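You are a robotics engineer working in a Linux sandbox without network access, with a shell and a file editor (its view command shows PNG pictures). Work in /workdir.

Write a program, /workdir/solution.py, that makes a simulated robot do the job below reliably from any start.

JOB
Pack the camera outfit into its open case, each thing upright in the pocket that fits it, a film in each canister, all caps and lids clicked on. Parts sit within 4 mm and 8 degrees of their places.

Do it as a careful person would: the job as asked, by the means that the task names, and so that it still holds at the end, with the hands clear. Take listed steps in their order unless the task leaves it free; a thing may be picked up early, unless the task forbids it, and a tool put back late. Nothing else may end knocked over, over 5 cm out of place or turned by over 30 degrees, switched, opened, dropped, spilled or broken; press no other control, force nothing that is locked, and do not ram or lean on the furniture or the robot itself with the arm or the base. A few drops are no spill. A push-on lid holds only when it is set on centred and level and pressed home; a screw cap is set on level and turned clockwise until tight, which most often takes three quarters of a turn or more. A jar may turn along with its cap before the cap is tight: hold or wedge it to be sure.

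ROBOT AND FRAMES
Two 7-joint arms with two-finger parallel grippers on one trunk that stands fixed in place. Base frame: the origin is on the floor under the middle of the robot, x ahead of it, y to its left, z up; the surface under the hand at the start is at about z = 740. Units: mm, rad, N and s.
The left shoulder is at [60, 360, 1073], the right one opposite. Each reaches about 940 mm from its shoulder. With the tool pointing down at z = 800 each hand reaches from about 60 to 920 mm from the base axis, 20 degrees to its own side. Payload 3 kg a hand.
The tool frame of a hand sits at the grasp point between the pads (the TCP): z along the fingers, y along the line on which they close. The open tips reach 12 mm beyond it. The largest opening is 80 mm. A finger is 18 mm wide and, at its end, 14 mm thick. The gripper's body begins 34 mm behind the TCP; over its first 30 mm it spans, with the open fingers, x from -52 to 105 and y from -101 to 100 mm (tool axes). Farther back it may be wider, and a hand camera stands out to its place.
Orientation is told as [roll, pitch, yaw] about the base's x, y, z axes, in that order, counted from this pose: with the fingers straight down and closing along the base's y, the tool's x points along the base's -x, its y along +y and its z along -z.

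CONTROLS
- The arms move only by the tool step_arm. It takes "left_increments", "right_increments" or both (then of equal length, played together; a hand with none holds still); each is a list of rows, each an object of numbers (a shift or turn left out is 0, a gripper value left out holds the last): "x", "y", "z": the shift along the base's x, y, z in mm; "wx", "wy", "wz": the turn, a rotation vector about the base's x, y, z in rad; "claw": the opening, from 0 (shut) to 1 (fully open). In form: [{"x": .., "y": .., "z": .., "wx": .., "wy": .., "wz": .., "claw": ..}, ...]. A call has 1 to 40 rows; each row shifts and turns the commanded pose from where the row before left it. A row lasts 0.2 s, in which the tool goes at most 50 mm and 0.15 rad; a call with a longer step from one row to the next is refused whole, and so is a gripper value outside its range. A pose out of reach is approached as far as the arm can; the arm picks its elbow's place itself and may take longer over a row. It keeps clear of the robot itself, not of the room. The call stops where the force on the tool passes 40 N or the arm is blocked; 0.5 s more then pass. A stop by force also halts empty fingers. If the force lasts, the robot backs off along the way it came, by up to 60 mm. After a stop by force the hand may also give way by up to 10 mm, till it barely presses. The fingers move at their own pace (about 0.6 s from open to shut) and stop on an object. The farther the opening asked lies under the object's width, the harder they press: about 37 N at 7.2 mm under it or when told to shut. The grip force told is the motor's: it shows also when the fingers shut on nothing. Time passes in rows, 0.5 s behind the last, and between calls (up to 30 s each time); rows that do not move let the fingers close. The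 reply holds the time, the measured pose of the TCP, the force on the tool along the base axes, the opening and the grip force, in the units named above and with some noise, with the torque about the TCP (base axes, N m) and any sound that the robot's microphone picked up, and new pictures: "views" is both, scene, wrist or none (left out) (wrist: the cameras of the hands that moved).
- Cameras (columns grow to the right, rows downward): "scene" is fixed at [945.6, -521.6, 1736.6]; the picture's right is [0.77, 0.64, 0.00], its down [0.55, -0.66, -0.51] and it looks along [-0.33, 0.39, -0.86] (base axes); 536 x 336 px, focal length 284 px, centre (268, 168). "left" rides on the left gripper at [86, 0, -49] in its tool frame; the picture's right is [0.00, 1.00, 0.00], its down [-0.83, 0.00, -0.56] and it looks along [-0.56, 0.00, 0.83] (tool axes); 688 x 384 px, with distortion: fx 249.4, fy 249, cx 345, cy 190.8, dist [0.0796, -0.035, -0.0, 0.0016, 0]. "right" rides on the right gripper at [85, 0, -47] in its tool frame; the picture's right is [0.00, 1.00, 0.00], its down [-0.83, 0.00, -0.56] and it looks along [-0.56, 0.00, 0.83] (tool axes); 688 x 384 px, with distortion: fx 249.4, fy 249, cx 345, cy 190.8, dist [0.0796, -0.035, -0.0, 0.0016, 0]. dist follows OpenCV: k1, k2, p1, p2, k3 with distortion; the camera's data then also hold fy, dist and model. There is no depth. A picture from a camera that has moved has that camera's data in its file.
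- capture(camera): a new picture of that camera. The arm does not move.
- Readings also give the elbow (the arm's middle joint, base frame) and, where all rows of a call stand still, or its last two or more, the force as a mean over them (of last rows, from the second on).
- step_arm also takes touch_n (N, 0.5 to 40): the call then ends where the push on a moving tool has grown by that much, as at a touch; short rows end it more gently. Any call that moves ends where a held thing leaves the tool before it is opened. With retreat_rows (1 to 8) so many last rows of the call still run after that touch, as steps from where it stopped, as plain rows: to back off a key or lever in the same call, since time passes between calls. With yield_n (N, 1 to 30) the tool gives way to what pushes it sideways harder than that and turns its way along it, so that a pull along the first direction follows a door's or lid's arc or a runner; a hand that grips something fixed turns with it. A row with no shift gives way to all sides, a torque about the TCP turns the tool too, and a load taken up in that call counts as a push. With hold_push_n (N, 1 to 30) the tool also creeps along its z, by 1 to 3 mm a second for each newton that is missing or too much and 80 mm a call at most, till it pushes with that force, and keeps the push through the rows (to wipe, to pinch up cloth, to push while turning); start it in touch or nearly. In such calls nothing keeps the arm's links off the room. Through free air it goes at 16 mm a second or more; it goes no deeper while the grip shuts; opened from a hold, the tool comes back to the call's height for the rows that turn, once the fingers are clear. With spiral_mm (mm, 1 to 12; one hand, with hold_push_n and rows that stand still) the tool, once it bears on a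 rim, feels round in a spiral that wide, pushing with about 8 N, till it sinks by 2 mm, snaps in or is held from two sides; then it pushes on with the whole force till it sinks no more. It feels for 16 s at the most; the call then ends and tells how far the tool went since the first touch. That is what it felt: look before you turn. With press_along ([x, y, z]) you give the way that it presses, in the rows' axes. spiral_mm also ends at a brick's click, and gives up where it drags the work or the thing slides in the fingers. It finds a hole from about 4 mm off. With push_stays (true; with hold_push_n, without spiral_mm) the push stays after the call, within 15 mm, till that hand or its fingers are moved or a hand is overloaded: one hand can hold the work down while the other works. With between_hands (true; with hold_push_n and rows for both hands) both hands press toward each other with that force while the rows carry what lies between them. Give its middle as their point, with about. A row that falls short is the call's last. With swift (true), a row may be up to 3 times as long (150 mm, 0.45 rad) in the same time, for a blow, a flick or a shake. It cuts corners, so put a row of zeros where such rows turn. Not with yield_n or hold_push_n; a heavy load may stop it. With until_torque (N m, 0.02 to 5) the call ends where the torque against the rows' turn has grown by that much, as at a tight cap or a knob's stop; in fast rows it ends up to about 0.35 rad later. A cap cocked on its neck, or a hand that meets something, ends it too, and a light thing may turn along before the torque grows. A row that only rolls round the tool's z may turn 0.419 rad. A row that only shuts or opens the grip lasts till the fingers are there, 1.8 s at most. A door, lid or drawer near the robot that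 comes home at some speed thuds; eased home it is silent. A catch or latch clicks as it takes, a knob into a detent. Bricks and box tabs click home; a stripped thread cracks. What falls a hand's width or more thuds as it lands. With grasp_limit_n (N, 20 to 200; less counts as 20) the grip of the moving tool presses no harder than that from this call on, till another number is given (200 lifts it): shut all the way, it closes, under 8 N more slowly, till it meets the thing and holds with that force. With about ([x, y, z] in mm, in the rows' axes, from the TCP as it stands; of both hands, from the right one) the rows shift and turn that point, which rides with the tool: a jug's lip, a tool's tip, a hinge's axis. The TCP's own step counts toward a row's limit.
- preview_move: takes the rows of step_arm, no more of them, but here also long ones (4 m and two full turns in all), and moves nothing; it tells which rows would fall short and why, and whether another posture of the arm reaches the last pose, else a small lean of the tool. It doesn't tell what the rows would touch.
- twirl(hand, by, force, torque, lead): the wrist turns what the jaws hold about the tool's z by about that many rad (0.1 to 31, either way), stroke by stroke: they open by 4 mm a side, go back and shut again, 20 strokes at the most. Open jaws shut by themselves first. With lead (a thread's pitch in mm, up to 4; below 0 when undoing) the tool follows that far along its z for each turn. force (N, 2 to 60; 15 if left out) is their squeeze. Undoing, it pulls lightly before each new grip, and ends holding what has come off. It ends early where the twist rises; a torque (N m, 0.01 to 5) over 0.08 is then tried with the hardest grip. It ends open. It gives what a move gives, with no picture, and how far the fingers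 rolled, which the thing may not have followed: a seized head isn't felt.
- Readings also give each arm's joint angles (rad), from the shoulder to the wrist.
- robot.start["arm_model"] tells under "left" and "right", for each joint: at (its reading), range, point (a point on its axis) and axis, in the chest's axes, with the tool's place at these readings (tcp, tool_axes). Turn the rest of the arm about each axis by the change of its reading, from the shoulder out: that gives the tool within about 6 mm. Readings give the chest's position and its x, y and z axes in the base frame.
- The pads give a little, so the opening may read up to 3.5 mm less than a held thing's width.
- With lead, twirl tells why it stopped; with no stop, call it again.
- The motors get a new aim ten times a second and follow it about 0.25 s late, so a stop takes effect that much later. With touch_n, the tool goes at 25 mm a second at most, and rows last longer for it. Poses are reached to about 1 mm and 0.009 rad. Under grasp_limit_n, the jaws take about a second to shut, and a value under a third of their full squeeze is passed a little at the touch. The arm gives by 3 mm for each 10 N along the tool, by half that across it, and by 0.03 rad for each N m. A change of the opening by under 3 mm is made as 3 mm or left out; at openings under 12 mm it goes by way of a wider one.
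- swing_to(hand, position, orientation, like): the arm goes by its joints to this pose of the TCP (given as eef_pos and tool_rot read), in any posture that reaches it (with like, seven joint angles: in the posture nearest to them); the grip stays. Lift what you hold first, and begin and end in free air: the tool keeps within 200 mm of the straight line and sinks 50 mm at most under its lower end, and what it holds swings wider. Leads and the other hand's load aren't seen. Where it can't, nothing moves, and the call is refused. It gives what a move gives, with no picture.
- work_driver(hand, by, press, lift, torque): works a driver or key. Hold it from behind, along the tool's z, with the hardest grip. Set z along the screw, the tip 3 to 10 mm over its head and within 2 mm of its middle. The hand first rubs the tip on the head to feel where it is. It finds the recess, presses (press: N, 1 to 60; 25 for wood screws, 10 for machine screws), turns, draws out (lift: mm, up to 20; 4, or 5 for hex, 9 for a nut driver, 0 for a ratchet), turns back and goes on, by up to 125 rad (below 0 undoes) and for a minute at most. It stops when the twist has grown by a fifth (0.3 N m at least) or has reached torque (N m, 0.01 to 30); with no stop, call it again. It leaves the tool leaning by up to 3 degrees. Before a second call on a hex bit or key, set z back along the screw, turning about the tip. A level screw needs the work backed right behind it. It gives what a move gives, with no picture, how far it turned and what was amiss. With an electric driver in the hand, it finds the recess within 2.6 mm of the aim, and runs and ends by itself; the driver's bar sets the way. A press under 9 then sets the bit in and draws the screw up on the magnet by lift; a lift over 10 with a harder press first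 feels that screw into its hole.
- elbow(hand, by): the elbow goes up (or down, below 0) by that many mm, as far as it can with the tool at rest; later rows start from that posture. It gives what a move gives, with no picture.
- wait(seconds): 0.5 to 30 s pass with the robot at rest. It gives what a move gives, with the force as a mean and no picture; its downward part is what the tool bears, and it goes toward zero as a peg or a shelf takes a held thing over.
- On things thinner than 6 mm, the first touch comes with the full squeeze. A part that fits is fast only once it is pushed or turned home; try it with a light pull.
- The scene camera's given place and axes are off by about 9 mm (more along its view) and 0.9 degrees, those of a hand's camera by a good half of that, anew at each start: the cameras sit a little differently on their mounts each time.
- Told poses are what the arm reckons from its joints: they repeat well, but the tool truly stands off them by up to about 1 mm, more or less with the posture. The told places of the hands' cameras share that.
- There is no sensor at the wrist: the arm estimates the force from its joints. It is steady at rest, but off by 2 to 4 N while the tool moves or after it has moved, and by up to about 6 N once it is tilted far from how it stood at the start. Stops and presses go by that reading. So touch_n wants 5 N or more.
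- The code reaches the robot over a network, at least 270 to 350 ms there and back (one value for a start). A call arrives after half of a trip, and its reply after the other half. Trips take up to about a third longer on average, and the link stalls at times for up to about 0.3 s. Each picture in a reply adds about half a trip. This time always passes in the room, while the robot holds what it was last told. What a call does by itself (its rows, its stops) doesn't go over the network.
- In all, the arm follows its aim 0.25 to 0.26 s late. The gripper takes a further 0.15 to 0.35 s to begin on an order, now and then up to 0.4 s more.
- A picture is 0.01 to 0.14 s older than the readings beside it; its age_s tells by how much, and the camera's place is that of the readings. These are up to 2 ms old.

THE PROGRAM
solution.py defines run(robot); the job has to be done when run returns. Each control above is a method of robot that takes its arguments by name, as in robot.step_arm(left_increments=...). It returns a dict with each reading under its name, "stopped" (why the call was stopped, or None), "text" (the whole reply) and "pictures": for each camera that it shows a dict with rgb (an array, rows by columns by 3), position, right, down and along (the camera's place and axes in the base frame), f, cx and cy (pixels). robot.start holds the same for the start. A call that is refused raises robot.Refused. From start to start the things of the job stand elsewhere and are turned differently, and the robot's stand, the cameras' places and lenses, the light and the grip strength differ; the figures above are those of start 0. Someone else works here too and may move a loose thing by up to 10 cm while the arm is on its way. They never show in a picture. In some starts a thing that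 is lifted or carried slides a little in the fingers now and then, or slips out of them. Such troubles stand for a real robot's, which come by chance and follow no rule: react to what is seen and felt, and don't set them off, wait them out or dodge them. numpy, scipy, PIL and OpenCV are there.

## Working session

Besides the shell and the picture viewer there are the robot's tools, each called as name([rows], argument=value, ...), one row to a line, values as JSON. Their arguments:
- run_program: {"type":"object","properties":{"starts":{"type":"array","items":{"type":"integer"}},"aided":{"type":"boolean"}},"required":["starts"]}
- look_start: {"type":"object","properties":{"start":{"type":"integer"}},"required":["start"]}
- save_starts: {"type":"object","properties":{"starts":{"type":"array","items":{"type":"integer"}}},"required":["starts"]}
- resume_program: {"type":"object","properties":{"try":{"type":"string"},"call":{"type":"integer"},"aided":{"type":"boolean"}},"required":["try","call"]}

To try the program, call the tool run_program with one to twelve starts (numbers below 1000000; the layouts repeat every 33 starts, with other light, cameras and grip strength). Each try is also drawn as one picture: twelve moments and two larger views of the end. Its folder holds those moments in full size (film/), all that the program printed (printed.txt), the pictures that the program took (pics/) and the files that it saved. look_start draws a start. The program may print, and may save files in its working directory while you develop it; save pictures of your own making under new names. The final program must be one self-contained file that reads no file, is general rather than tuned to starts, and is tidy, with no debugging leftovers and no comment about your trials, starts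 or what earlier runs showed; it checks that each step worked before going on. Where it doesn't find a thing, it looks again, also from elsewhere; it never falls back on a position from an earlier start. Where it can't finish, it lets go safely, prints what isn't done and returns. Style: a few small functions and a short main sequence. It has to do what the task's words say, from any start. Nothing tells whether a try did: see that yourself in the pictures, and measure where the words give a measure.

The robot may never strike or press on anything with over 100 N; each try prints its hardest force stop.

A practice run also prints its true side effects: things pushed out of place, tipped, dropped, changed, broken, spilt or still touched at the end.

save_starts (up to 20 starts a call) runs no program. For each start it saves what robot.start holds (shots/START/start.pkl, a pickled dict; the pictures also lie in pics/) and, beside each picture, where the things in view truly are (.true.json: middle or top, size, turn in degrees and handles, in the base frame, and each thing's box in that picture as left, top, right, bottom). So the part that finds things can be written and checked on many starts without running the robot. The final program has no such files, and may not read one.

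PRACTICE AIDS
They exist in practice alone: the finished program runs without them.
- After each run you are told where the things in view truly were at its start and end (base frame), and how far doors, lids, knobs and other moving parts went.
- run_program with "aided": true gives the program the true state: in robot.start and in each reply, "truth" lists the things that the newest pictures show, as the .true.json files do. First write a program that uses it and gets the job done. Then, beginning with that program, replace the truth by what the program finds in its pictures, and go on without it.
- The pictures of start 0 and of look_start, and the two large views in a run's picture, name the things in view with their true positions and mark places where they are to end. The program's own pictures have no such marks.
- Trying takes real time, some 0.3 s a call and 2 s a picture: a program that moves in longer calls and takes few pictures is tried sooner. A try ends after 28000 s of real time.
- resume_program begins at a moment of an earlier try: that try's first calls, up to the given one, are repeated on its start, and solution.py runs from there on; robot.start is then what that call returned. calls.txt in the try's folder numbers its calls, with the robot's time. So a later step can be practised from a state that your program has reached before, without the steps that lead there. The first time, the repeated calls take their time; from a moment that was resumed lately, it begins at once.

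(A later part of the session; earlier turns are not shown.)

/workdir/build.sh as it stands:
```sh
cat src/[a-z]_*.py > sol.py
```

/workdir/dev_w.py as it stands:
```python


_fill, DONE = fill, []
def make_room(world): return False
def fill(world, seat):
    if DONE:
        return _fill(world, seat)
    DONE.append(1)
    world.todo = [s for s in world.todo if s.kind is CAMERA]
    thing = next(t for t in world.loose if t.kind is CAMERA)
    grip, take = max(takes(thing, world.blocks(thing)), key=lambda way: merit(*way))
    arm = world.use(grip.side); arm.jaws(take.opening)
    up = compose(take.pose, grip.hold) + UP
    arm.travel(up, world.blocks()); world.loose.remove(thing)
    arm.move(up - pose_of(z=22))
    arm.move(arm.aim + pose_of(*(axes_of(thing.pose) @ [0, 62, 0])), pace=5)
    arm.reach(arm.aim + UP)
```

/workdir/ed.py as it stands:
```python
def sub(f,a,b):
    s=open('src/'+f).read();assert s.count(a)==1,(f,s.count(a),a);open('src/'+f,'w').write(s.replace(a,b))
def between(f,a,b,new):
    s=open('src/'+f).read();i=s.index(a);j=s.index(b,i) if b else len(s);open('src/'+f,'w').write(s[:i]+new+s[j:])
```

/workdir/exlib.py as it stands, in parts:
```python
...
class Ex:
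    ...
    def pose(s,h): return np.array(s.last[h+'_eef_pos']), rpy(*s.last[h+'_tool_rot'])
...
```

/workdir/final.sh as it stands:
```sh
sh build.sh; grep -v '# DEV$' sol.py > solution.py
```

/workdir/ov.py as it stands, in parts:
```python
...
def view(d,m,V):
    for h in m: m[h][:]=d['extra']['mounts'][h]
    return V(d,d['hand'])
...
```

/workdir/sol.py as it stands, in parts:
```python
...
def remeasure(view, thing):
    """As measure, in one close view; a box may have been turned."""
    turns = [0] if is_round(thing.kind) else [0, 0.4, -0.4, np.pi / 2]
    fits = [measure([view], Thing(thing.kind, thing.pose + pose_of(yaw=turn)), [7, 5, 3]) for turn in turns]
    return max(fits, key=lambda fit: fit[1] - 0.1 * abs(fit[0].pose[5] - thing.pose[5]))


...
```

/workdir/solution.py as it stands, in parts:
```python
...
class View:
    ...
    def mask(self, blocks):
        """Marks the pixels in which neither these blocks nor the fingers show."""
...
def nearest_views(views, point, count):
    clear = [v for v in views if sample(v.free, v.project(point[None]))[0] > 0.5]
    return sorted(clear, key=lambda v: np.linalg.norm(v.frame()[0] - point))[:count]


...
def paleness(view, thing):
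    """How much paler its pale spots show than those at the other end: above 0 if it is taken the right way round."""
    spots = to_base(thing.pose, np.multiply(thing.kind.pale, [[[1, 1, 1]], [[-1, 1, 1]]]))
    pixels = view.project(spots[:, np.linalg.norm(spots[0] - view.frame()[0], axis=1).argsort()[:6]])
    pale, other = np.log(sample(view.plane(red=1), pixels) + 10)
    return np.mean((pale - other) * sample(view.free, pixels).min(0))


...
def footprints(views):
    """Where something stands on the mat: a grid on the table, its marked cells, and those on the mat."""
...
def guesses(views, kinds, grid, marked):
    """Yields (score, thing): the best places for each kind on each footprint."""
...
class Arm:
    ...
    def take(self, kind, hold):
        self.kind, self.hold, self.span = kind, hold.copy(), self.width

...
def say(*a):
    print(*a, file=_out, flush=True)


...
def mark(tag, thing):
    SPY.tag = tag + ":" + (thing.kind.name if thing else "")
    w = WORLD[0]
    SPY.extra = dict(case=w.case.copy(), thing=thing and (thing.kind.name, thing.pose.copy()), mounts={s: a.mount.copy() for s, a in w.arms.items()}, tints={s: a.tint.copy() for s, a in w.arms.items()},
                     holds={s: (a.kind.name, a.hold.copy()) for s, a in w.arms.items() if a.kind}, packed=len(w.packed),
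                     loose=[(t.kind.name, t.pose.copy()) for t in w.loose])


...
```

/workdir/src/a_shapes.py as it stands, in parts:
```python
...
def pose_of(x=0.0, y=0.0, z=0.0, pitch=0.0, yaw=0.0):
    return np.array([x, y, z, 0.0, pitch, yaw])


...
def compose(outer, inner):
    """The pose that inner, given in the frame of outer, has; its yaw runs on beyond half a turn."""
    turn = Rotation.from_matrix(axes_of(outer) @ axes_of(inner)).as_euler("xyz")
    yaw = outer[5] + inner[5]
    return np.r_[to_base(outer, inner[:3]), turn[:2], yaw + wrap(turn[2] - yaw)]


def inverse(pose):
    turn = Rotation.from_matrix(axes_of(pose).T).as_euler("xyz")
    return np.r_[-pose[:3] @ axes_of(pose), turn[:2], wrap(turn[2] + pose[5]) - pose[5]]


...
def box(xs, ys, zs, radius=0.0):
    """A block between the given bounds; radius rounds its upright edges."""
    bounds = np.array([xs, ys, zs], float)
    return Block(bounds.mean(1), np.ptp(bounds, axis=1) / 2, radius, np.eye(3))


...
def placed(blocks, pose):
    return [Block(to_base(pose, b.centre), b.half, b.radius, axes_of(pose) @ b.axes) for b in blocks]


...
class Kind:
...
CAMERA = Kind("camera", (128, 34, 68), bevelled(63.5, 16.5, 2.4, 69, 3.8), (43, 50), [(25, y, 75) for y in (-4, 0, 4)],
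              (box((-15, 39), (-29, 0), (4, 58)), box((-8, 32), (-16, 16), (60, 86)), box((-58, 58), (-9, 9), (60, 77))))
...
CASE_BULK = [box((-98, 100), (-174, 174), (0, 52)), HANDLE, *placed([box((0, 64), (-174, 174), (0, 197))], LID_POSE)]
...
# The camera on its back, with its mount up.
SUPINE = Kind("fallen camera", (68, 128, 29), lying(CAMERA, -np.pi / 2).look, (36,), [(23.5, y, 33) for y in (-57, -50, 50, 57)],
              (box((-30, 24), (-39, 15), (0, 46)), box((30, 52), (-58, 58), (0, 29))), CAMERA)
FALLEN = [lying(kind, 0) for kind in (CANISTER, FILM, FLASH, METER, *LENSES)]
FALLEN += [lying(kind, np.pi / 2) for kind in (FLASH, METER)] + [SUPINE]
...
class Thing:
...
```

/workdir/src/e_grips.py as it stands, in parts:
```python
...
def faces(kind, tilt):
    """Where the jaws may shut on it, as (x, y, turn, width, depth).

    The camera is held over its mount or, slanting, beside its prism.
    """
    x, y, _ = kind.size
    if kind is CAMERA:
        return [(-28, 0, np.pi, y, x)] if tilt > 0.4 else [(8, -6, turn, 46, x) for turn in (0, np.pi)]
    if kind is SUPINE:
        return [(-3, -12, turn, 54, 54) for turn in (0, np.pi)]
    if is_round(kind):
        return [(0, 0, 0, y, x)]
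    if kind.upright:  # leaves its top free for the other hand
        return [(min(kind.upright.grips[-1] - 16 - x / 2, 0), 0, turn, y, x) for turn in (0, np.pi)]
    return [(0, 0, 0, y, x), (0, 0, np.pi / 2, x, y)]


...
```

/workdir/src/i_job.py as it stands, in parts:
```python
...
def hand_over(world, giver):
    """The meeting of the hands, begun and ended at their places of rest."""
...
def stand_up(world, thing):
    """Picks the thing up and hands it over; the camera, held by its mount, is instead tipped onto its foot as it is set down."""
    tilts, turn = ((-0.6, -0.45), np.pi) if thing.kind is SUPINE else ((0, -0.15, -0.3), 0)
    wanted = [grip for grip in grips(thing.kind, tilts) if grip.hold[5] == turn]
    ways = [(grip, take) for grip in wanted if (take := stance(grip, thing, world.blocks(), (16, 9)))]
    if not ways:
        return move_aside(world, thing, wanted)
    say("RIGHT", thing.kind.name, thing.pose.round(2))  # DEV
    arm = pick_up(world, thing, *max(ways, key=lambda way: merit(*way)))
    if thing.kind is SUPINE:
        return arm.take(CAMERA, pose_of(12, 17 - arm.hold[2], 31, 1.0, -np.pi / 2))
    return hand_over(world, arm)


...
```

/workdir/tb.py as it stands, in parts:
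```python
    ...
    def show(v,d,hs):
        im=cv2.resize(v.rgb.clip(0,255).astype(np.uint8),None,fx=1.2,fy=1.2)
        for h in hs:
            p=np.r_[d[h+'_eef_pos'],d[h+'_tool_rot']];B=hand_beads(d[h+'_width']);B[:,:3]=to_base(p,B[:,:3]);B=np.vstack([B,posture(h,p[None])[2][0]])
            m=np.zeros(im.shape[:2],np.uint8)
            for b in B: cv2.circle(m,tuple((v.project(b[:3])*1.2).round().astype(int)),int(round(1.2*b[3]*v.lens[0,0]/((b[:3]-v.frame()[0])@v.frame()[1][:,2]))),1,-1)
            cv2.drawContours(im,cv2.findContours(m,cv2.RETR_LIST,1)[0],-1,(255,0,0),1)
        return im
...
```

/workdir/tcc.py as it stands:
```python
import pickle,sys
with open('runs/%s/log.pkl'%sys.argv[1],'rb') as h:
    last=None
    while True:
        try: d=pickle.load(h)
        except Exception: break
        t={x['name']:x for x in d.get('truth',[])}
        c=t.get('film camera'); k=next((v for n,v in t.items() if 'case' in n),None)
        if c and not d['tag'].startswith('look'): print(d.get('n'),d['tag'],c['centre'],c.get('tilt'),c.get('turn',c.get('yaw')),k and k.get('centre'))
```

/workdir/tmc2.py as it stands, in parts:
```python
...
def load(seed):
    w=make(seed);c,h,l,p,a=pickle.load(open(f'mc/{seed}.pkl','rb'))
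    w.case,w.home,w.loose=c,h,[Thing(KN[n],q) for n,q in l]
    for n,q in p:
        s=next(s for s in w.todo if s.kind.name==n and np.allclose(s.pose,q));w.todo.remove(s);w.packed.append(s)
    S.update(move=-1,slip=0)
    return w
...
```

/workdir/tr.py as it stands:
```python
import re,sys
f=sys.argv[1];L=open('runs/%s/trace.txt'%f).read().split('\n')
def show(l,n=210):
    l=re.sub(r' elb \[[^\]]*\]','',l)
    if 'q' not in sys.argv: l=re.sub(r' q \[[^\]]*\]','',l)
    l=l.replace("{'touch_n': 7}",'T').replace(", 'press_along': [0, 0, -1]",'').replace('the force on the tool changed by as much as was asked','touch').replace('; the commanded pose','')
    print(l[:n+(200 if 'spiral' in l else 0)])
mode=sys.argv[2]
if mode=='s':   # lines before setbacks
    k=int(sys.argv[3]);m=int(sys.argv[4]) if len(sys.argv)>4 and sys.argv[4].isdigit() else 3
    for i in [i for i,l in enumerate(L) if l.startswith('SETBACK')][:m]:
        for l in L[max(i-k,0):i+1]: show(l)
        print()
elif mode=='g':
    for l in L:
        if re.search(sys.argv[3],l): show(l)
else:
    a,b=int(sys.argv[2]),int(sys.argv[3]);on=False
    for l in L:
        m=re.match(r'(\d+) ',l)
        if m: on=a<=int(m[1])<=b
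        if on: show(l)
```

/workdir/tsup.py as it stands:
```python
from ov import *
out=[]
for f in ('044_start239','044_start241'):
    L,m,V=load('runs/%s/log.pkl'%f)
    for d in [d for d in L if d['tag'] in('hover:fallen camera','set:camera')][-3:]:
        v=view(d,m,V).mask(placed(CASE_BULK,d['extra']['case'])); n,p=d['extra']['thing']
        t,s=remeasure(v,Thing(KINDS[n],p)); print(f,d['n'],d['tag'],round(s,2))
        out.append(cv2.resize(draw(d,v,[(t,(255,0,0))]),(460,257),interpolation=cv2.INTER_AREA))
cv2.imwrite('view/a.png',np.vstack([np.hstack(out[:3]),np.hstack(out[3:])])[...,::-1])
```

View /workdir/view/a.png

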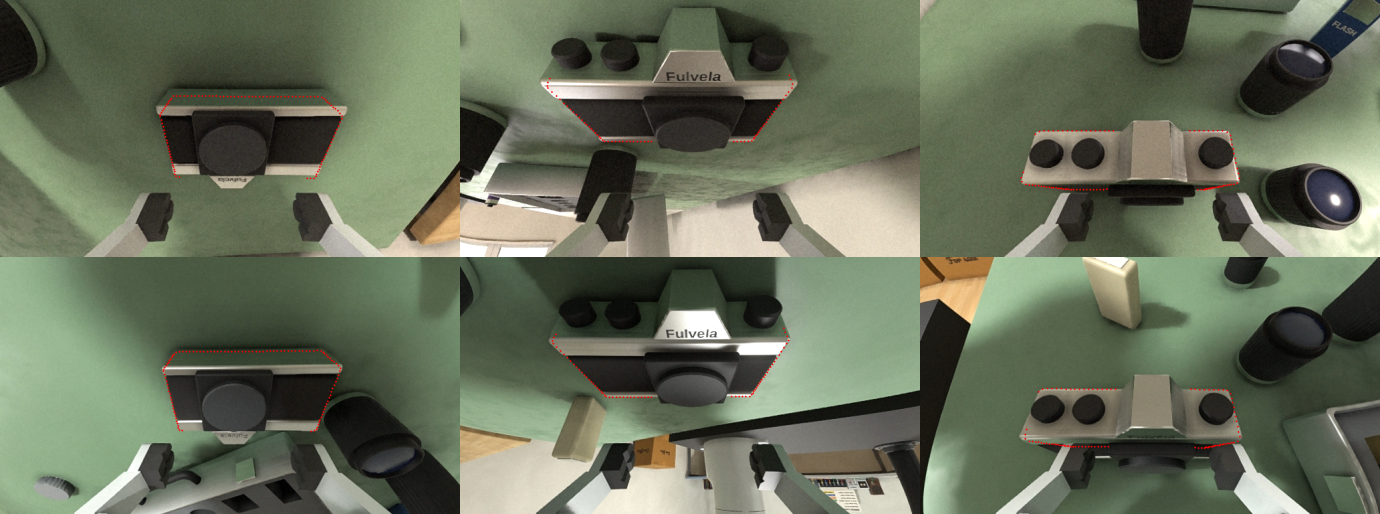

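```bash
cd /workdir && python3 - <<'EOF'
from ed import *
between('a_shapes.py','SUPINE = Kind(','FALLEN = [lying','''SUPINE = Kind("fallen camera", (68, 128, 29), [box((-34, 34), (-64, 64), (30, 33))], (36,),
              [(25, y, 33) for y in (-57, -50, 50, 57)], (box((-30, 24), (-39, 15), (0, 46)), box((30, 52), (-58, 58), (0, 29))), CAMERA)
''')
sub('e_grips.py','(-3, -12, turn, 54, 54)','(5, -12, turn, 54, 54)')
sub('i_job.py','((-0.6, -0.45), np.pi)','((-0.6, -0.47), np.pi)')
sub('i_job.py','''    if thing.kind is SUPINE:
        return arm.take(CAMERA, pose_of(12, 17 - arm.hold[2], 31, 1.0, -np.pi / 2))
    return hand_over(world, arm)
''','''    if thing.kind is not SUPINE:
        return hand_over(world, arm)
    x, y, z, _, tilt, _ = arm.hold
    return arm.take(CAMERA, pose_of(-y, 17 - z, 34 + x, tilt + np.pi / 2, -np.pi / 2))
''')
EOF
sh dev.sh; cat dev_w.py >> solution.py; python3 tsup.py
cat > tsup2.py <<'EOF'
from ov import *
for f in ('043_start239','043_start241','043_start244'):
    L,m,V=load('runs/%s/log.pkl'%f)
    for i in [k for k,d in enumerate(L) if d['tag']=='hover:fallen camera'][:2]:
        t=[t for t in L[i]['truth'] if t['name']=='film camera'][0]
        true=compose(pose_of(*t['centre'][:2],740,yaw=np.radians(t['yaw']+90)),pose_of(-9))
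        views=[view(d,m,V).mask(placed(CASE_BULK,L[i]['extra']['case'])) for d in L[i-18:i-9]]
        grid,marked,_=footprints(views); marked&=np.linalg.norm(grid-true[:3],axis=2)<90
        found=sorted(guesses(views,[CAMERA,SUPINE],grid,marked),key=lambda f:-f[0])
        th=found[0][1]
        print(f,[(round(s,2),x.kind.name) for s,x in found[:2]],compose(inverse(true),th.pose).round(2)[[0,1,5]],[round(float(paleness(v,th)),1) for v in nearest_views(views,th.pose[:3]+[0,0,6],6)])
EOF
python3 tsup2.py
```

```text
044_start239 183 hover:fallen camera 0.38
044_start239 219 hover:fallen camera 0.35
044_start239 231 set:camera 0.64
044_start241 122 hover:fallen camera 0.48
044_start241 135 hover:fallen camera 0.4
044_start241 147 set:camera 0.5
043_start239 [(np.float64(0.45), 'fallen camera'), (np.float64(0.19), 'camera')] [-0.07 -1.07  6.31] [1.2, 0.9, 1.2, 0.3, 1.0, 0.9]
043_start239 [(np.float64(0.41), 'fallen camera'), (np.float64(0.19), 'camera')] [-0.7  -1.16  6.29] [0.7, 0.7, 0.7, 0.3, 0.8, 0.9]
043_start241 [(np.float64(0.41), 'fallen camera'), (np.float64(0.31), 'camera')] [-0.47  1.03  6.27] [1.1, 1.0, 0.6, 0.5]
043_start241 [(np.float64(0.44), 'fallen camera'), (np.float64(0.3), 'camera')] [-0.31  0.6   6.27] [1.2, 1.1, 1.0, 0.0]
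043_start244 [(np.float64(0.37), 'fallen camera'), (np.float64(0.27), 'camera')] [ 30.34 -29.01   1.58] [0.3, 0.4, 0.0, 0.0, 0.0, 0.1]
043_start244 [(np.float64(0.36), 'fallen camera'), (np.float64(0.26), 'camera')] [ 30.88 -33.28   1.57] [0.2, 0.1, -0.0, 0.0, 0.1, 0.1]
```

```bash
cd /workdir && cat > tsup2.py <<'EOF'
from ov import *
slab=box((-34, 34), (-64, 64), (30, 33))
looks={'slab':[slab],'full':[box((-34,34),(-64,64),(1,33))],'core':[slab,box((-27,20),(-63,63),(2,33))],'keel':[slab,box((-10,10),(-63,63),(2,33))],'half':[box((-34,34),(-64,64),(20,33))]}
for f in ('043_start239','043_start241','043_start244','044_start244','044_start239','044_start241'):
    L,m,V=load('runs/%s/log.pkl'%f)
    I=[k for k,d in enumerate(L) if d['tag']=='hover:fallen camera']
    for i in I[:1] if f<'044' else I:
        t=[t for t in L[i]['truth'] if t['name']=='film camera'][0]
        true=compose(pose_of(*t['centre'][:2],740,yaw=np.radians(t['yaw']+90)),pose_of(-9))
        far=all(d['tag'].startswith('look') for d in L[i-18:i])
        views=[view(d,m,V).mask(placed(CASE_BULK,L[i]['extra']['case'])) for d in L[i-18:i-9]+[L[i]]]
        if far: grid,marked,_=footprints(views[:-1]); marked&=np.linalg.norm(grid-true[:3],axis=2)<90
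        o=[]
        for n,l in looks.items():
            SUPINE.look=l
            s='%s:'%n
            if far:
                sc,th=max(guesses(views[:-1],[SUPINE],grid,marked),key=lambda f:f[0]); s+='%.2f/%.0f'%(sc,np.linalg.norm((th.pose-true)[:2]))
            th,sc=remeasure(views[-1],Thing(SUPINE,true)); s+=' near %.2f/%.0f'%(sc,np.linalg.norm((th.pose-true)[:2]))
            o.append(s)
        print(f[:3],f[-3:],' | '.join(o))
EOF
python3 tsup2.py; grep -n -A16 "^def silhouette" src/b_vision.py
```

```text
043 239 slab:0.45/1 near 0.33/2 | full:0.34/2 near 0.17/0 | core:0.42/1 near 0.25/3 | keel:0.41/1 near 0.22/5 | half:0.39/2 near 0.19/0
043 241 slab:0.41/1 near 0.44/2 | full:0.27/4 near 0.19/2 | core:0.42/1 near 0.38/7 | keel:0.42/1 near 0.44/2 | half:0.32/1 near 0.27/1
043 244 slab:0.37/42 near 0.49/4 | full:0.29/4 near 0.21/4 | core:0.35/2 near 0.35/20 | keel:0.33/2 near 0.39/5 | half:0.29/2 near 0.28/3
044 244 slab:0.41/43 near 0.58/3 | full:0.33/4 near 0.58/3 | core:0.32/3 near 0.57/3 | keel:0.33/3 near 0.58/3 | half:0.31/4 near 0.56/3
044 244 slab: near 0.48/3 | full: near 0.56/3 | core: near 0.56/3 | keel: near 0.50/3 | half: near 0.56/3
044 239 slab: near 0.51/3 | full: near 0.20/2 | core: near 0.27/5 | keel: near 0.51/3 | half: near 0.24/4
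044 239 slab:0.47/1 near 0.36/2 | full:0.40/3 near 0.25/1 | core:0.46/2 near 0.26/3 | keel:0.46/1 near 0.36/2 | half:0.45/2 near 0.27/1
044 239 slab: near 0.29/2 | full: near 0.37/2 | core: near 0.24/2 | keel: near 0.25/3 | half: near 0.35/2
044 241 slab:0.41/1 near 0.48/2 | full:0.36/1 near 0.15/2 | core:0.42/1 near 0.23/3 | keel:0.45/1 near 0.48/2 | half:0.35/1 near 0.49/6
044 241 slab: near 0.37/2 | full: near 0.40/2 | core: near 0.39/2 | keel: near 0.34/2 | half: near 0.40/2
94:def silhouette(view, kind, pose, spacing=3.0):
95-    """Probes, in the thing's own frame, on its outline as this view sees it, except where something juts out of it."""
96-    def flat(points):
97-        return np.float32(view.flat(to_base(pose, points)))
98-    points = np.vstack([corners(b) for b in kind.look])
99-    probes = along(points[cv2.convexHull(flat(points), clockwise=True, returnPoints=False)[:, 0]], spacing)
100-    for hull in (cv2.convexHull(flat(corners(extra))) for extra in kind.extras):
101-        probes = probes[:, [cv2.pointPolygonTest(hull, point, False) < 0 for point in flat(probes[0])]]
102-    return probes
103-
104-
105-def find_edges(view, image, probes, radius):
106-    """Where the image rises most steeply across each probe: which were found, their pixels and their normals."""
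107-    pixels, normals = across(view, probes)
108-    steps = np.arange(-radius - 0.5, radius + 0.6, 0.25)
109-    line = pixels[:, None] + normals[:, None] * steps[:, None]
110-    slope = ndimage.gaussian_filter1d(sample(image, line), 2, order=1) * 4
```

```bash
cd /workdir && python3 - <<'EOF'
from ed import *
between('a_shapes.py','# The camera on its back','FALLEN = [lying','''# The camera on its back. Its top and base then mirror the mat, so that only its front and its ends show.
SUPINE = Kind("fallen camera", (68, 128, 29), [box((-34, 34), (-64, 64), (30, 33)), box((-10, 10), (-63, 63), (2, 33))], (36,),
              [(25, y, 33) for y in (-57, -50, 50, 57)], (box((-30, 24), (-39, 15), (29, 46)), box((34, 52), (-32, 8), (0, 29))), CAMERA)
''')
EOF
sh dev.sh; cat dev_w.py >> solution.py; sed -i "s/^looks=.*/looks={'keel':SUPINE.look}/" tsup2.py; python3 tsup2.py | tr '\n' ';'
```

```text
043 239 keel:0.41/2 near 0.41/5;043 241 keel:0.47/1 near 0.49/2;043 244 keel:0.40/2 near 0.38/5;044 244 keel:0.43/2 near 0.38/3;044 244 keel: near 0.40/4;044 239 keel: near 0.49/2;044 239 keel:0.45/2 near 0.34/2;044 239 keel: near 0.18/5;044 241 keel:0.52/1 near 0.54/2;044 241 keel: near 0.32/4;
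```

run_program(starts=[237,241,243], aided=true)

```text
start 237: the program ran to its end; ended at 283 s after 136 calls; force stops 0; side effects: none; picture: runs/045_start237/film.png
truly, at the start (base frame, mm): film camera middle [441.0, 196.0, 783.0], turned -73.0 degrees; light meter middle [680.0, 454.0, 776.0], turned 103.0 degrees; flash unit middle [644.0, 390.0, 781.0], turned 60.0 degrees; short lens middle [436.0, 334.0, 762.0], turned 165.0 degrees; medium lens middle [596.0, 288.0, 770.0], turned -44.0 degrees; long lens middle [929.0, 367.0, 784.0], turned 3.0 degrees; film canister middle [773.0, -425.0, 766.0], turned -126.0 degrees; film roll middle [872.0, -192.0, 763.0], turned 179.0 degrees; film canister middle [732.0, -259.0, 766.0], turned -97.0 degrees; film roll middle [837.0, -135.0, 763.0], turned 125.0 degrees; film canister middle [844.0, -246.0, 766.0], turned 12.0 degrees; film roll middle [740.0, -192.0, 763.0], turned -154.0 degrees; small lens cap middle [537.0, -471.0, 746.0], turned 19.0 degrees; medium lens cap middle [397.0, 21.0, 746.0], turned 67.0 degrees; large lens cap middle [492.0, -295.0, 746.0], turned -89.0 degrees; canister lid middle [662.0, -259.0, 745.0], turned 149.0 degrees
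truly, at the end (base frame, mm): film camera middle [702.0, 123.0, 795.0], turned -90.0 degrees; light meter middle [680.0, 454.0, 776.0], turned 103.0 degrees; flash unit middle [644.0, 390.0, 781.0], turned 60.0 degrees; short lens middle [436.0, 334.0, 762.0], turned 165.0 degrees; medium lens middle [596.0, 288.0, 770.0], turned -44.0 degrees; long lens middle [929.0, 367.0, 784.0], turned 3.0 degrees; film canister middle [773.0, -425.0, 766.0], turned -126.0 degrees; film roll middle [872.0, -192.0, 763.0], turned 179.0 degrees; film canister middle [732.0, -259.0, 766.0], turned -97.0 degrees; film roll middle [837.0, -135.0, 763.0], turned 125.0 degrees; film canister middle [844.0, -246.0, 766.0], turned 12.0 degrees; film roll middle [740.0, -192.0, 763.0], turned -154.0 degrees; small lens cap middle [537.0, -471.0, 746.0], turned 19.0 degrees; medium lens cap middle [397.0, 21.0, 746.0], turned 67.0 degrees; large lens cap middle [492.0, -295.0, 746.0], turned -89.0 degrees; canister lid middle [662.0, -259.0, 745.0], turned 149.0 degrees
all packed

start 241: the program ran to its end; ended at 363 s after 174 calls; force stops 0; side effects: none; picture: runs/045_start241/film.png
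truly, at the start (base frame, mm): film camera middle [425.0, 287.0, 783.0], turned -125.0 degrees; light meter middle [414.0, 421.0, 776.0], turned 53.0 degrees; flash unit middle [854.0, 345.0, 781.0], turned 48.0 degrees; short lens middle [589.0, 468.0, 762.0], turned 164.0 degrees; medium lens middle [565.0, 327.0, 770.0], turned -35.0 degrees; long lens middle [683.0, 362.0, 784.0], turned 34.0 degrees; film canister middle [717.0, -196.0, 766.0], turned 27.0 degrees; film roll middle [735.0, -260.0, 763.0], turned -94.0 degrees; film canister middle [864.0, -144.0, 766.0], turned 27.0 degrees; film roll middle [850.0, -68.0, 763.0], turned -82.0 degrees; film canister middle [618.0, -446.0, 766.0], turned 3.0 degrees; film roll middle [522.0, -347.0, 763.0], turned -93.0 degrees; small lens cap middle [587.0, -142.0, 746.0], turned -145.0 degrees; medium lens cap middle [479.0, -94.0, 746.0], turned 102.0 degrees; large lens cap middle [366.0, -184.0, 746.0], turned -47.0 degrees; canister lid middle [602.0, -266.0, 745.0], turned 45.0 degrees
truly, at the end (base frame, mm): film camera middle [701.0, 173.0, 795.0], turned -90.0 degrees; light meter middle [414.0, 421.0, 776.0], turned 53.0 degrees; flash unit middle [854.0, 345.0, 781.0], turned 48.0 degrees; short lens middle [589.0, 468.0, 762.0], turned 164.0 degrees; medium lens middle [565.0, 327.0, 770.0], turned -35.0 degrees; long lens middle [683.0, 362.0, 784.0], turned 34.0 degrees; film canister middle [717.0, -196.0, 766.0], turned 27.0 degrees; film roll middle [735.0, -260.0, 763.0], turned -94.0 degrees; film canister middle [864.0, -144.0, 766.0], turned 27.0 degrees; film roll middle [850.0, -68.0, 763.0], turned -82.0 degrees; film canister middle [618.0, -446.0, 766.0], turned 3.0 degrees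; film roll middle [522.0, -347.0, 763.0], turned -93.0 degrees; small lens cap middle [587.0, -142.0, 746.0], turned -145.0 degrees; medium lens cap middle [479.0, -94.0, 746.0], turned 102.0 degrees; large lens cap middle [366.0, -184.0, 746.0], turned -47.0 degrees; canister lid middle [602.0, -266.0, 745.0], turned 45.0 degrees
all packed

start 243: the program ran to its end; ended at 322 s after 154 calls; force stops 0; side effects: none; picture: runs/045_start243/film.png
truly, at the start (base frame, mm): film camera middle [814.0, 460.0, 783.0], turned -175.0 degrees; light meter middle [667.0, 333.0, 776.0], turned 115.0 degrees; flash unit middle [444.0, 123.0, 781.0], turned -88.0 degrees; short lens middle [790.0, 286.0, 762.0], turned 97.0 degrees; medium lens middle [645.0, 475.0, 770.0], turned -75.0 degrees; long lens middle [885.0, 246.0, 784.0], turned 31.0 degrees; film canister middle [712.0, -394.0, 766.0], turned 105.0 degrees; film roll middle [563.0, -347.0, 763.0], turned 3.0 degrees; film canister middle [731.0, -272.0, 766.0], turned -81.0 degrees; film roll middle [768.0, -342.0, 763.0], turned 150.0 degrees; film canister middle [547.0, -244.0, 766.0], turned -16.0 degrees; film roll middle [641.0, -328.0, 763.0], turned 11.0 degrees; small lens cap middle [448.0, -340.0, 746.0], turned 39.0 degrees; medium lens cap middle [658.0, -210.0, 746.0], turned 87.0 degrees; large lens cap middle [564.0, -438.0, 746.0], turned -73.0 degrees; canister lid middle [347.0, -125.0, 745.0], turned 170.0 degrees
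truly, at the end (base frame, mm): film camera middle [701.0, 122.0, 795.0], turned -90.0 degrees; light meter middle [667.0, 333.0, 776.0], turned 115.0 degrees; flash unit middle [444.0, 123.0, 781.0], turned -88.0 degrees; short lens middle [790.0, 286.0, 762.0], turned 97.0 degrees; medium lens middle [645.0, 475.0, 770.0], turned -75.0 degrees; film canister middle [712.0, -394.0, 766.0], turned 105.0 degrees; film roll middle [563.0, -347.0, 763.0], turned 3.0 degrees; film canister middle [731.0, -272.0, 766.0], turned -81.0 degrees; film roll middle [768.0, -342.0, 763.0], turned 150.0 degrees; film canister middle [547.0, -244.0, 766.0], turned -16.0 degrees; film roll middle [641.0, -328.0, 763.0], turned 11.0 degrees; small lens cap middle [448.0, -340.0, 746.0], turned 39.0 degrees; medium lens cap middle [658.0, -210.0, 746.0], turned 87.0 degrees; large lens cap middle [564.0, -438.0, 746.0], turned -73.0 degrees; canister lid middle [347.0, -125.0, 745.0], turned 170.0 degrees; canister lid middle [665.0, -497.0, 745.0], turned 7.0 degrees
setback: the left hand did not get to [814. 396. 866.]
all packed
```

```bash
cd /workdir && for s in 237 241 243; do echo == $s; python3 tr.py 045_start$s g '^(RIGHT|ASIDE|PACK|seen|stands|SETBACK)' | cut -c1-80 | head -10; python3 tcc.py 045_start$s | grep "set:camera\|hover:cam"; done
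```

```text
== 237
ASIDE camera [467. 204.] [468. 204.] left 0.0 6.0
seen [0.141 0.231 0.    0.    0.    0.004] 0.54
stands [ 1.09  -1.398  0.     0.     0.     0.002] 0.61
PACK camera [469. 203.] left [55.    0.    0.    3.14] 4.0 6.0
seen [-0.64   0.002  0.     0.     0.     0.001] 0.62
97 hover:camera [462.0, 202.0, 783.0] 0 -73.0 None
107 set:camera [463.0, 204.0, 783.0] 0 -108.0 None
115 hover:camera [463.0, 204.0, 783.0] 0 -108.0 None
== 241
ASIDE fallen camera [474. 255.] [444. 252.] left 0.0 6.0
seen [ 1.236  0.173  0.     0.     0.    -0.002] 0.52
stands [ 0.843 -0.271  0.     0.     0.    -0.002] 0.5
RIGHT fallen camera [444.84 251.73 740.     0.     0.    -1.17]
seen [-0.613  6.753  0.     0.     0.    -0.004] 0.37
stands [ 0.807  3.711  0.     0.     0.    -0.01 ] 0.65
PACK camera [445. 280.] left [55.    0.    0.    3.14] 4.0 6.0
seen [-0.767  0.056  0.     0.     0.     0.013] 0.52
149 set:camera [438.0, 280.0, 783.0] 0 -88.0 None
155 hover:camera [438.0, 280.0, 783.0] 0 -88.0 None
== 243
SETBACK the left hand did not get to [814. 396. 866.]
ASIDE fallen camera [823. 403.] [804. 396.] left 0.0 6.0
seen [-0.041 -1.062  0.     0.     0.    -0.001] 0.59
stands [ 0.278  1.399  0.     0.     0.    -0.   ] 0.54
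RIGHT fallen camera [804.28 397.4  740.     0.     0.    -2.04]
seen [2.718 3.984 0.    0.    0.    0.005] 0.37
stands [ 0.424  1.127  0.     0.     0.    -0.003] 0.59
PACK camera [636. 589.] left [55.    0.    0.    3.14] 4.0 6.0
seen [ 0.474 -0.366  0.     0.     0.    -0.003] 0.66
127 set:camera [635.0, 595.0, 783.0] 0 -172.0 None
133 hover:camera [635.0, 595.0, 783.0] 0 -172.0 None
```

```bash
cd /workdir && python3 tr.py 045_start243 s 4 1 q | cut -c1-190; sh final.sh; awk 'length>135' solution.py | wc -l; awk '{ if (length>m) m=length } END {print m}' solution.py good_v10.py; diff good_v10.py solution.py
```

```text
72 158.9 l 22   [808.1, 458.9, 841.7] [0.0, -0.004, -3.051] F [-0.8, -0.4, 0.9] w 62.1 q [-0.68, 1.19, 0.93, 1.18, -0.93, 1.2, -2.81]  
73 160.7 l 1   [808.5, 458.4, 818.8] [0.0, -0.003, -3.047] F [-0.4, 0.5, 1.2] w 62.1 q [-0.67, 1.22, 0.91, 1.17, -0.94, 1.17, -2.81]  
74 164.1 l 13   [814.3, 396.4, 825.5] [-0.012, 0.002, -3.046] F [-1.6, 0.2, 10.5] w 61.8 q [-0.58, 1.2, 0.9, 1.18, -0.93, 1.17, -2.72]  
75 165.2 l 1   [813.2, 397.4, 859.0] [0.0, -0.003, -3.047] F [0.3, -1.4, 0.4] w 62.1 q [-0.6, 1.15, 0.92, 1.19, -0.9, 1.21, -2.73]  
SETBACK the left hand did not get to [814. 396. 866.]

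2
137
192a193,195
> # The camera on its back. Its top and base then mirror the mat, so that only its front and its ends show.
> SUPINE = Kind("fallen camera", (68, 128, 29), [box((-34, 34), (-64, 64), (30, 33)), box((-10, 10), (-63, 63), (2, 33))], (36,),
>               [(25, y, 33) for y in (-57, -50, 50, 57)], (box((-30, 24), (-39, 15), (29, 46)), box((34, 52), (-32, 8), (0, 29))), CAMERA)
194c197
< FALLEN += [lying(kind, np.pi / 2) for kind in (FLASH, METER)]
---
> FALLEN += [lying(kind, np.pi / 2) for kind in (FLASH, METER)] + [SUPINE]
534c537
<             yaws = [0.0] if is_round(kind) else np.arange(0, np.pi, 0.12 if kind is CAMERA else 0.26)
---
>             yaws = [0.0] if is_round(kind) else np.arange(0, np.pi, 0.12 if kind in (CAMERA, SUPINE) else 0.26)
665a669,670
>     if kind is SUPINE:
>         return [(5, -12, turn, 54, 54) for turn in (0, np.pi)]
1020c1025
<     if not min(thing.kind.size[:2]) - 4 < arm.width < grip.width + 2:
---
>     if not min(*thing.kind.size[:2], grip.width) - 4 < arm.width < grip.width + 2:
1338,1339c1343,1345
<     """Picks the thing up with its top away from the hand's camera, and hands it over."""
<     wanted = [grip for grip in grips(thing.kind, (0, -0.15, -0.3)) if grip.hold[5] == 0]
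---
>     """Picks the thing up and hands it over; the camera, held by its mount, is instead tipped onto its foot as it is set down."""
>     tilts, turn = ((-0.6, -0.47), np.pi) if thing.kind is SUPINE else ((0, -0.15, -0.3), 0)
>     wanted = [grip for grip in grips(thing.kind, tilts) if grip.hold[5] == turn]
1341,1344c1347,1353
<     if ways:
<         hand_over(world, pick_up(world, thing, *max(ways, key=lambda way: merit(*way))))
<     else:
<         move_aside(world, thing, wanted)
---
>     if not ways:
>         return move_aside(world, thing, wanted)
>     arm = pick_up(world, thing, *max(ways, key=lambda way: merit(*way)))
>     if thing.kind is not SUPINE:
>         return hand_over(world, arm)
>     x, y, z, _, tilt, _ = arm.hold
>     return arm.take(CAMERA, pose_of(-y, 17 - z, 34 + x, tilt + np.pi / 2, -np.pi / 2))
```

```bash
cd /workdir && python3 - <<'EOF'
from ed import *
between('a_shapes.py','SUPINE = Kind(','FALLEN = [lying','''SUPINE = Kind("fallen camera", (68, 128, 29), [box((-34, 34), (-64, 64), (30, 33)), box((-10, 10), (-63, 63), (2, 33))],
              (36,), [(25, y, 33) for y in (-57, -50, 50, 57)],
              (box((-30, 24), (-39, 15), (29, 46)), box((34, 52), (-32, 8), (0, 29))), upright=CAMERA)
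''')
EOF
sh final.sh; cat > tsup3.py <<'EOF'
from ov import *
import glob
from multiprocessing import Pool
def one(f):
    L,m,V=load(f)
    I=[k for k,d in enumerate(L) if d.get('extra') and any(n=='camera' for n,_ in d['extra']['loose'])]
    if not I: return None
    e=L[I[0]]['extra']; true=dict(e['loose'])['camera']
    D=[d for d in L[1:I[0]] if d['hand']=='left' and d['left_eef_pos'][2]>1010]
    for d in D: d['extra']=e
    views=[view(d,m,V).mask(placed(CASE_BULK,e['case'])) for d in D]
    grid,marked,_=footprints(views); marked&=np.linalg.norm(grid-true[:3],axis=2)<80
    G=list(guesses(views,[CAMERA,SUPINE],grid,marked))
    return tuple(round(float(max([s for s,t in G if t.kind is k],default=0)),2) for k in (CAMERA,SUPINE))
print(sorted(filter(None,Pool(3).map(one,sorted(glob.glob('runs/02[6-9]*/log.pkl')))),key=lambda r:r[0]-r[1]))
EOF
OMP_NUM_THREADS=1 timeout 560 python3 tsup3.py
```

```text
[(0.54, 0.23), (0.46, 0.15), (0.58, 0.25), (0.57, 0.19), (0.6, 0.22), (0.63, 0.23), (0.61, 0.2), (0.58, 0.16), (0.64, 0.21), (0.64, 0.21), (0.63, 0.19), (0.69, 0.24), (0.59, 0.14), (0.75, 0.29), (0.67, 0.21), (0.74, 0.27), (0.72, 0.23), (0.69, 0.19), (0.66, 0.15), (0.7, 0.16), (0.74, 0.19), (0.74, 0.17), (0.58, 0.0), (0.79, 0.19), (0.62, 0.0), (0.82, 0.18), (0.85, 0.2), (0.69, 0.0), (0.76, 0.0), (0.78, 0.0)]
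```

```bash
cd /workdir && sh final.sh && cp solution.py good_v11.py && cp -r src src_v11 && python3 -c "import ast;ast.parse(open('solution.py').read())" && grep -c "DEV\|say(\|mark(\|open(" solution.py; wc -l solution.py
```

```text
0
1440 solution.py
```

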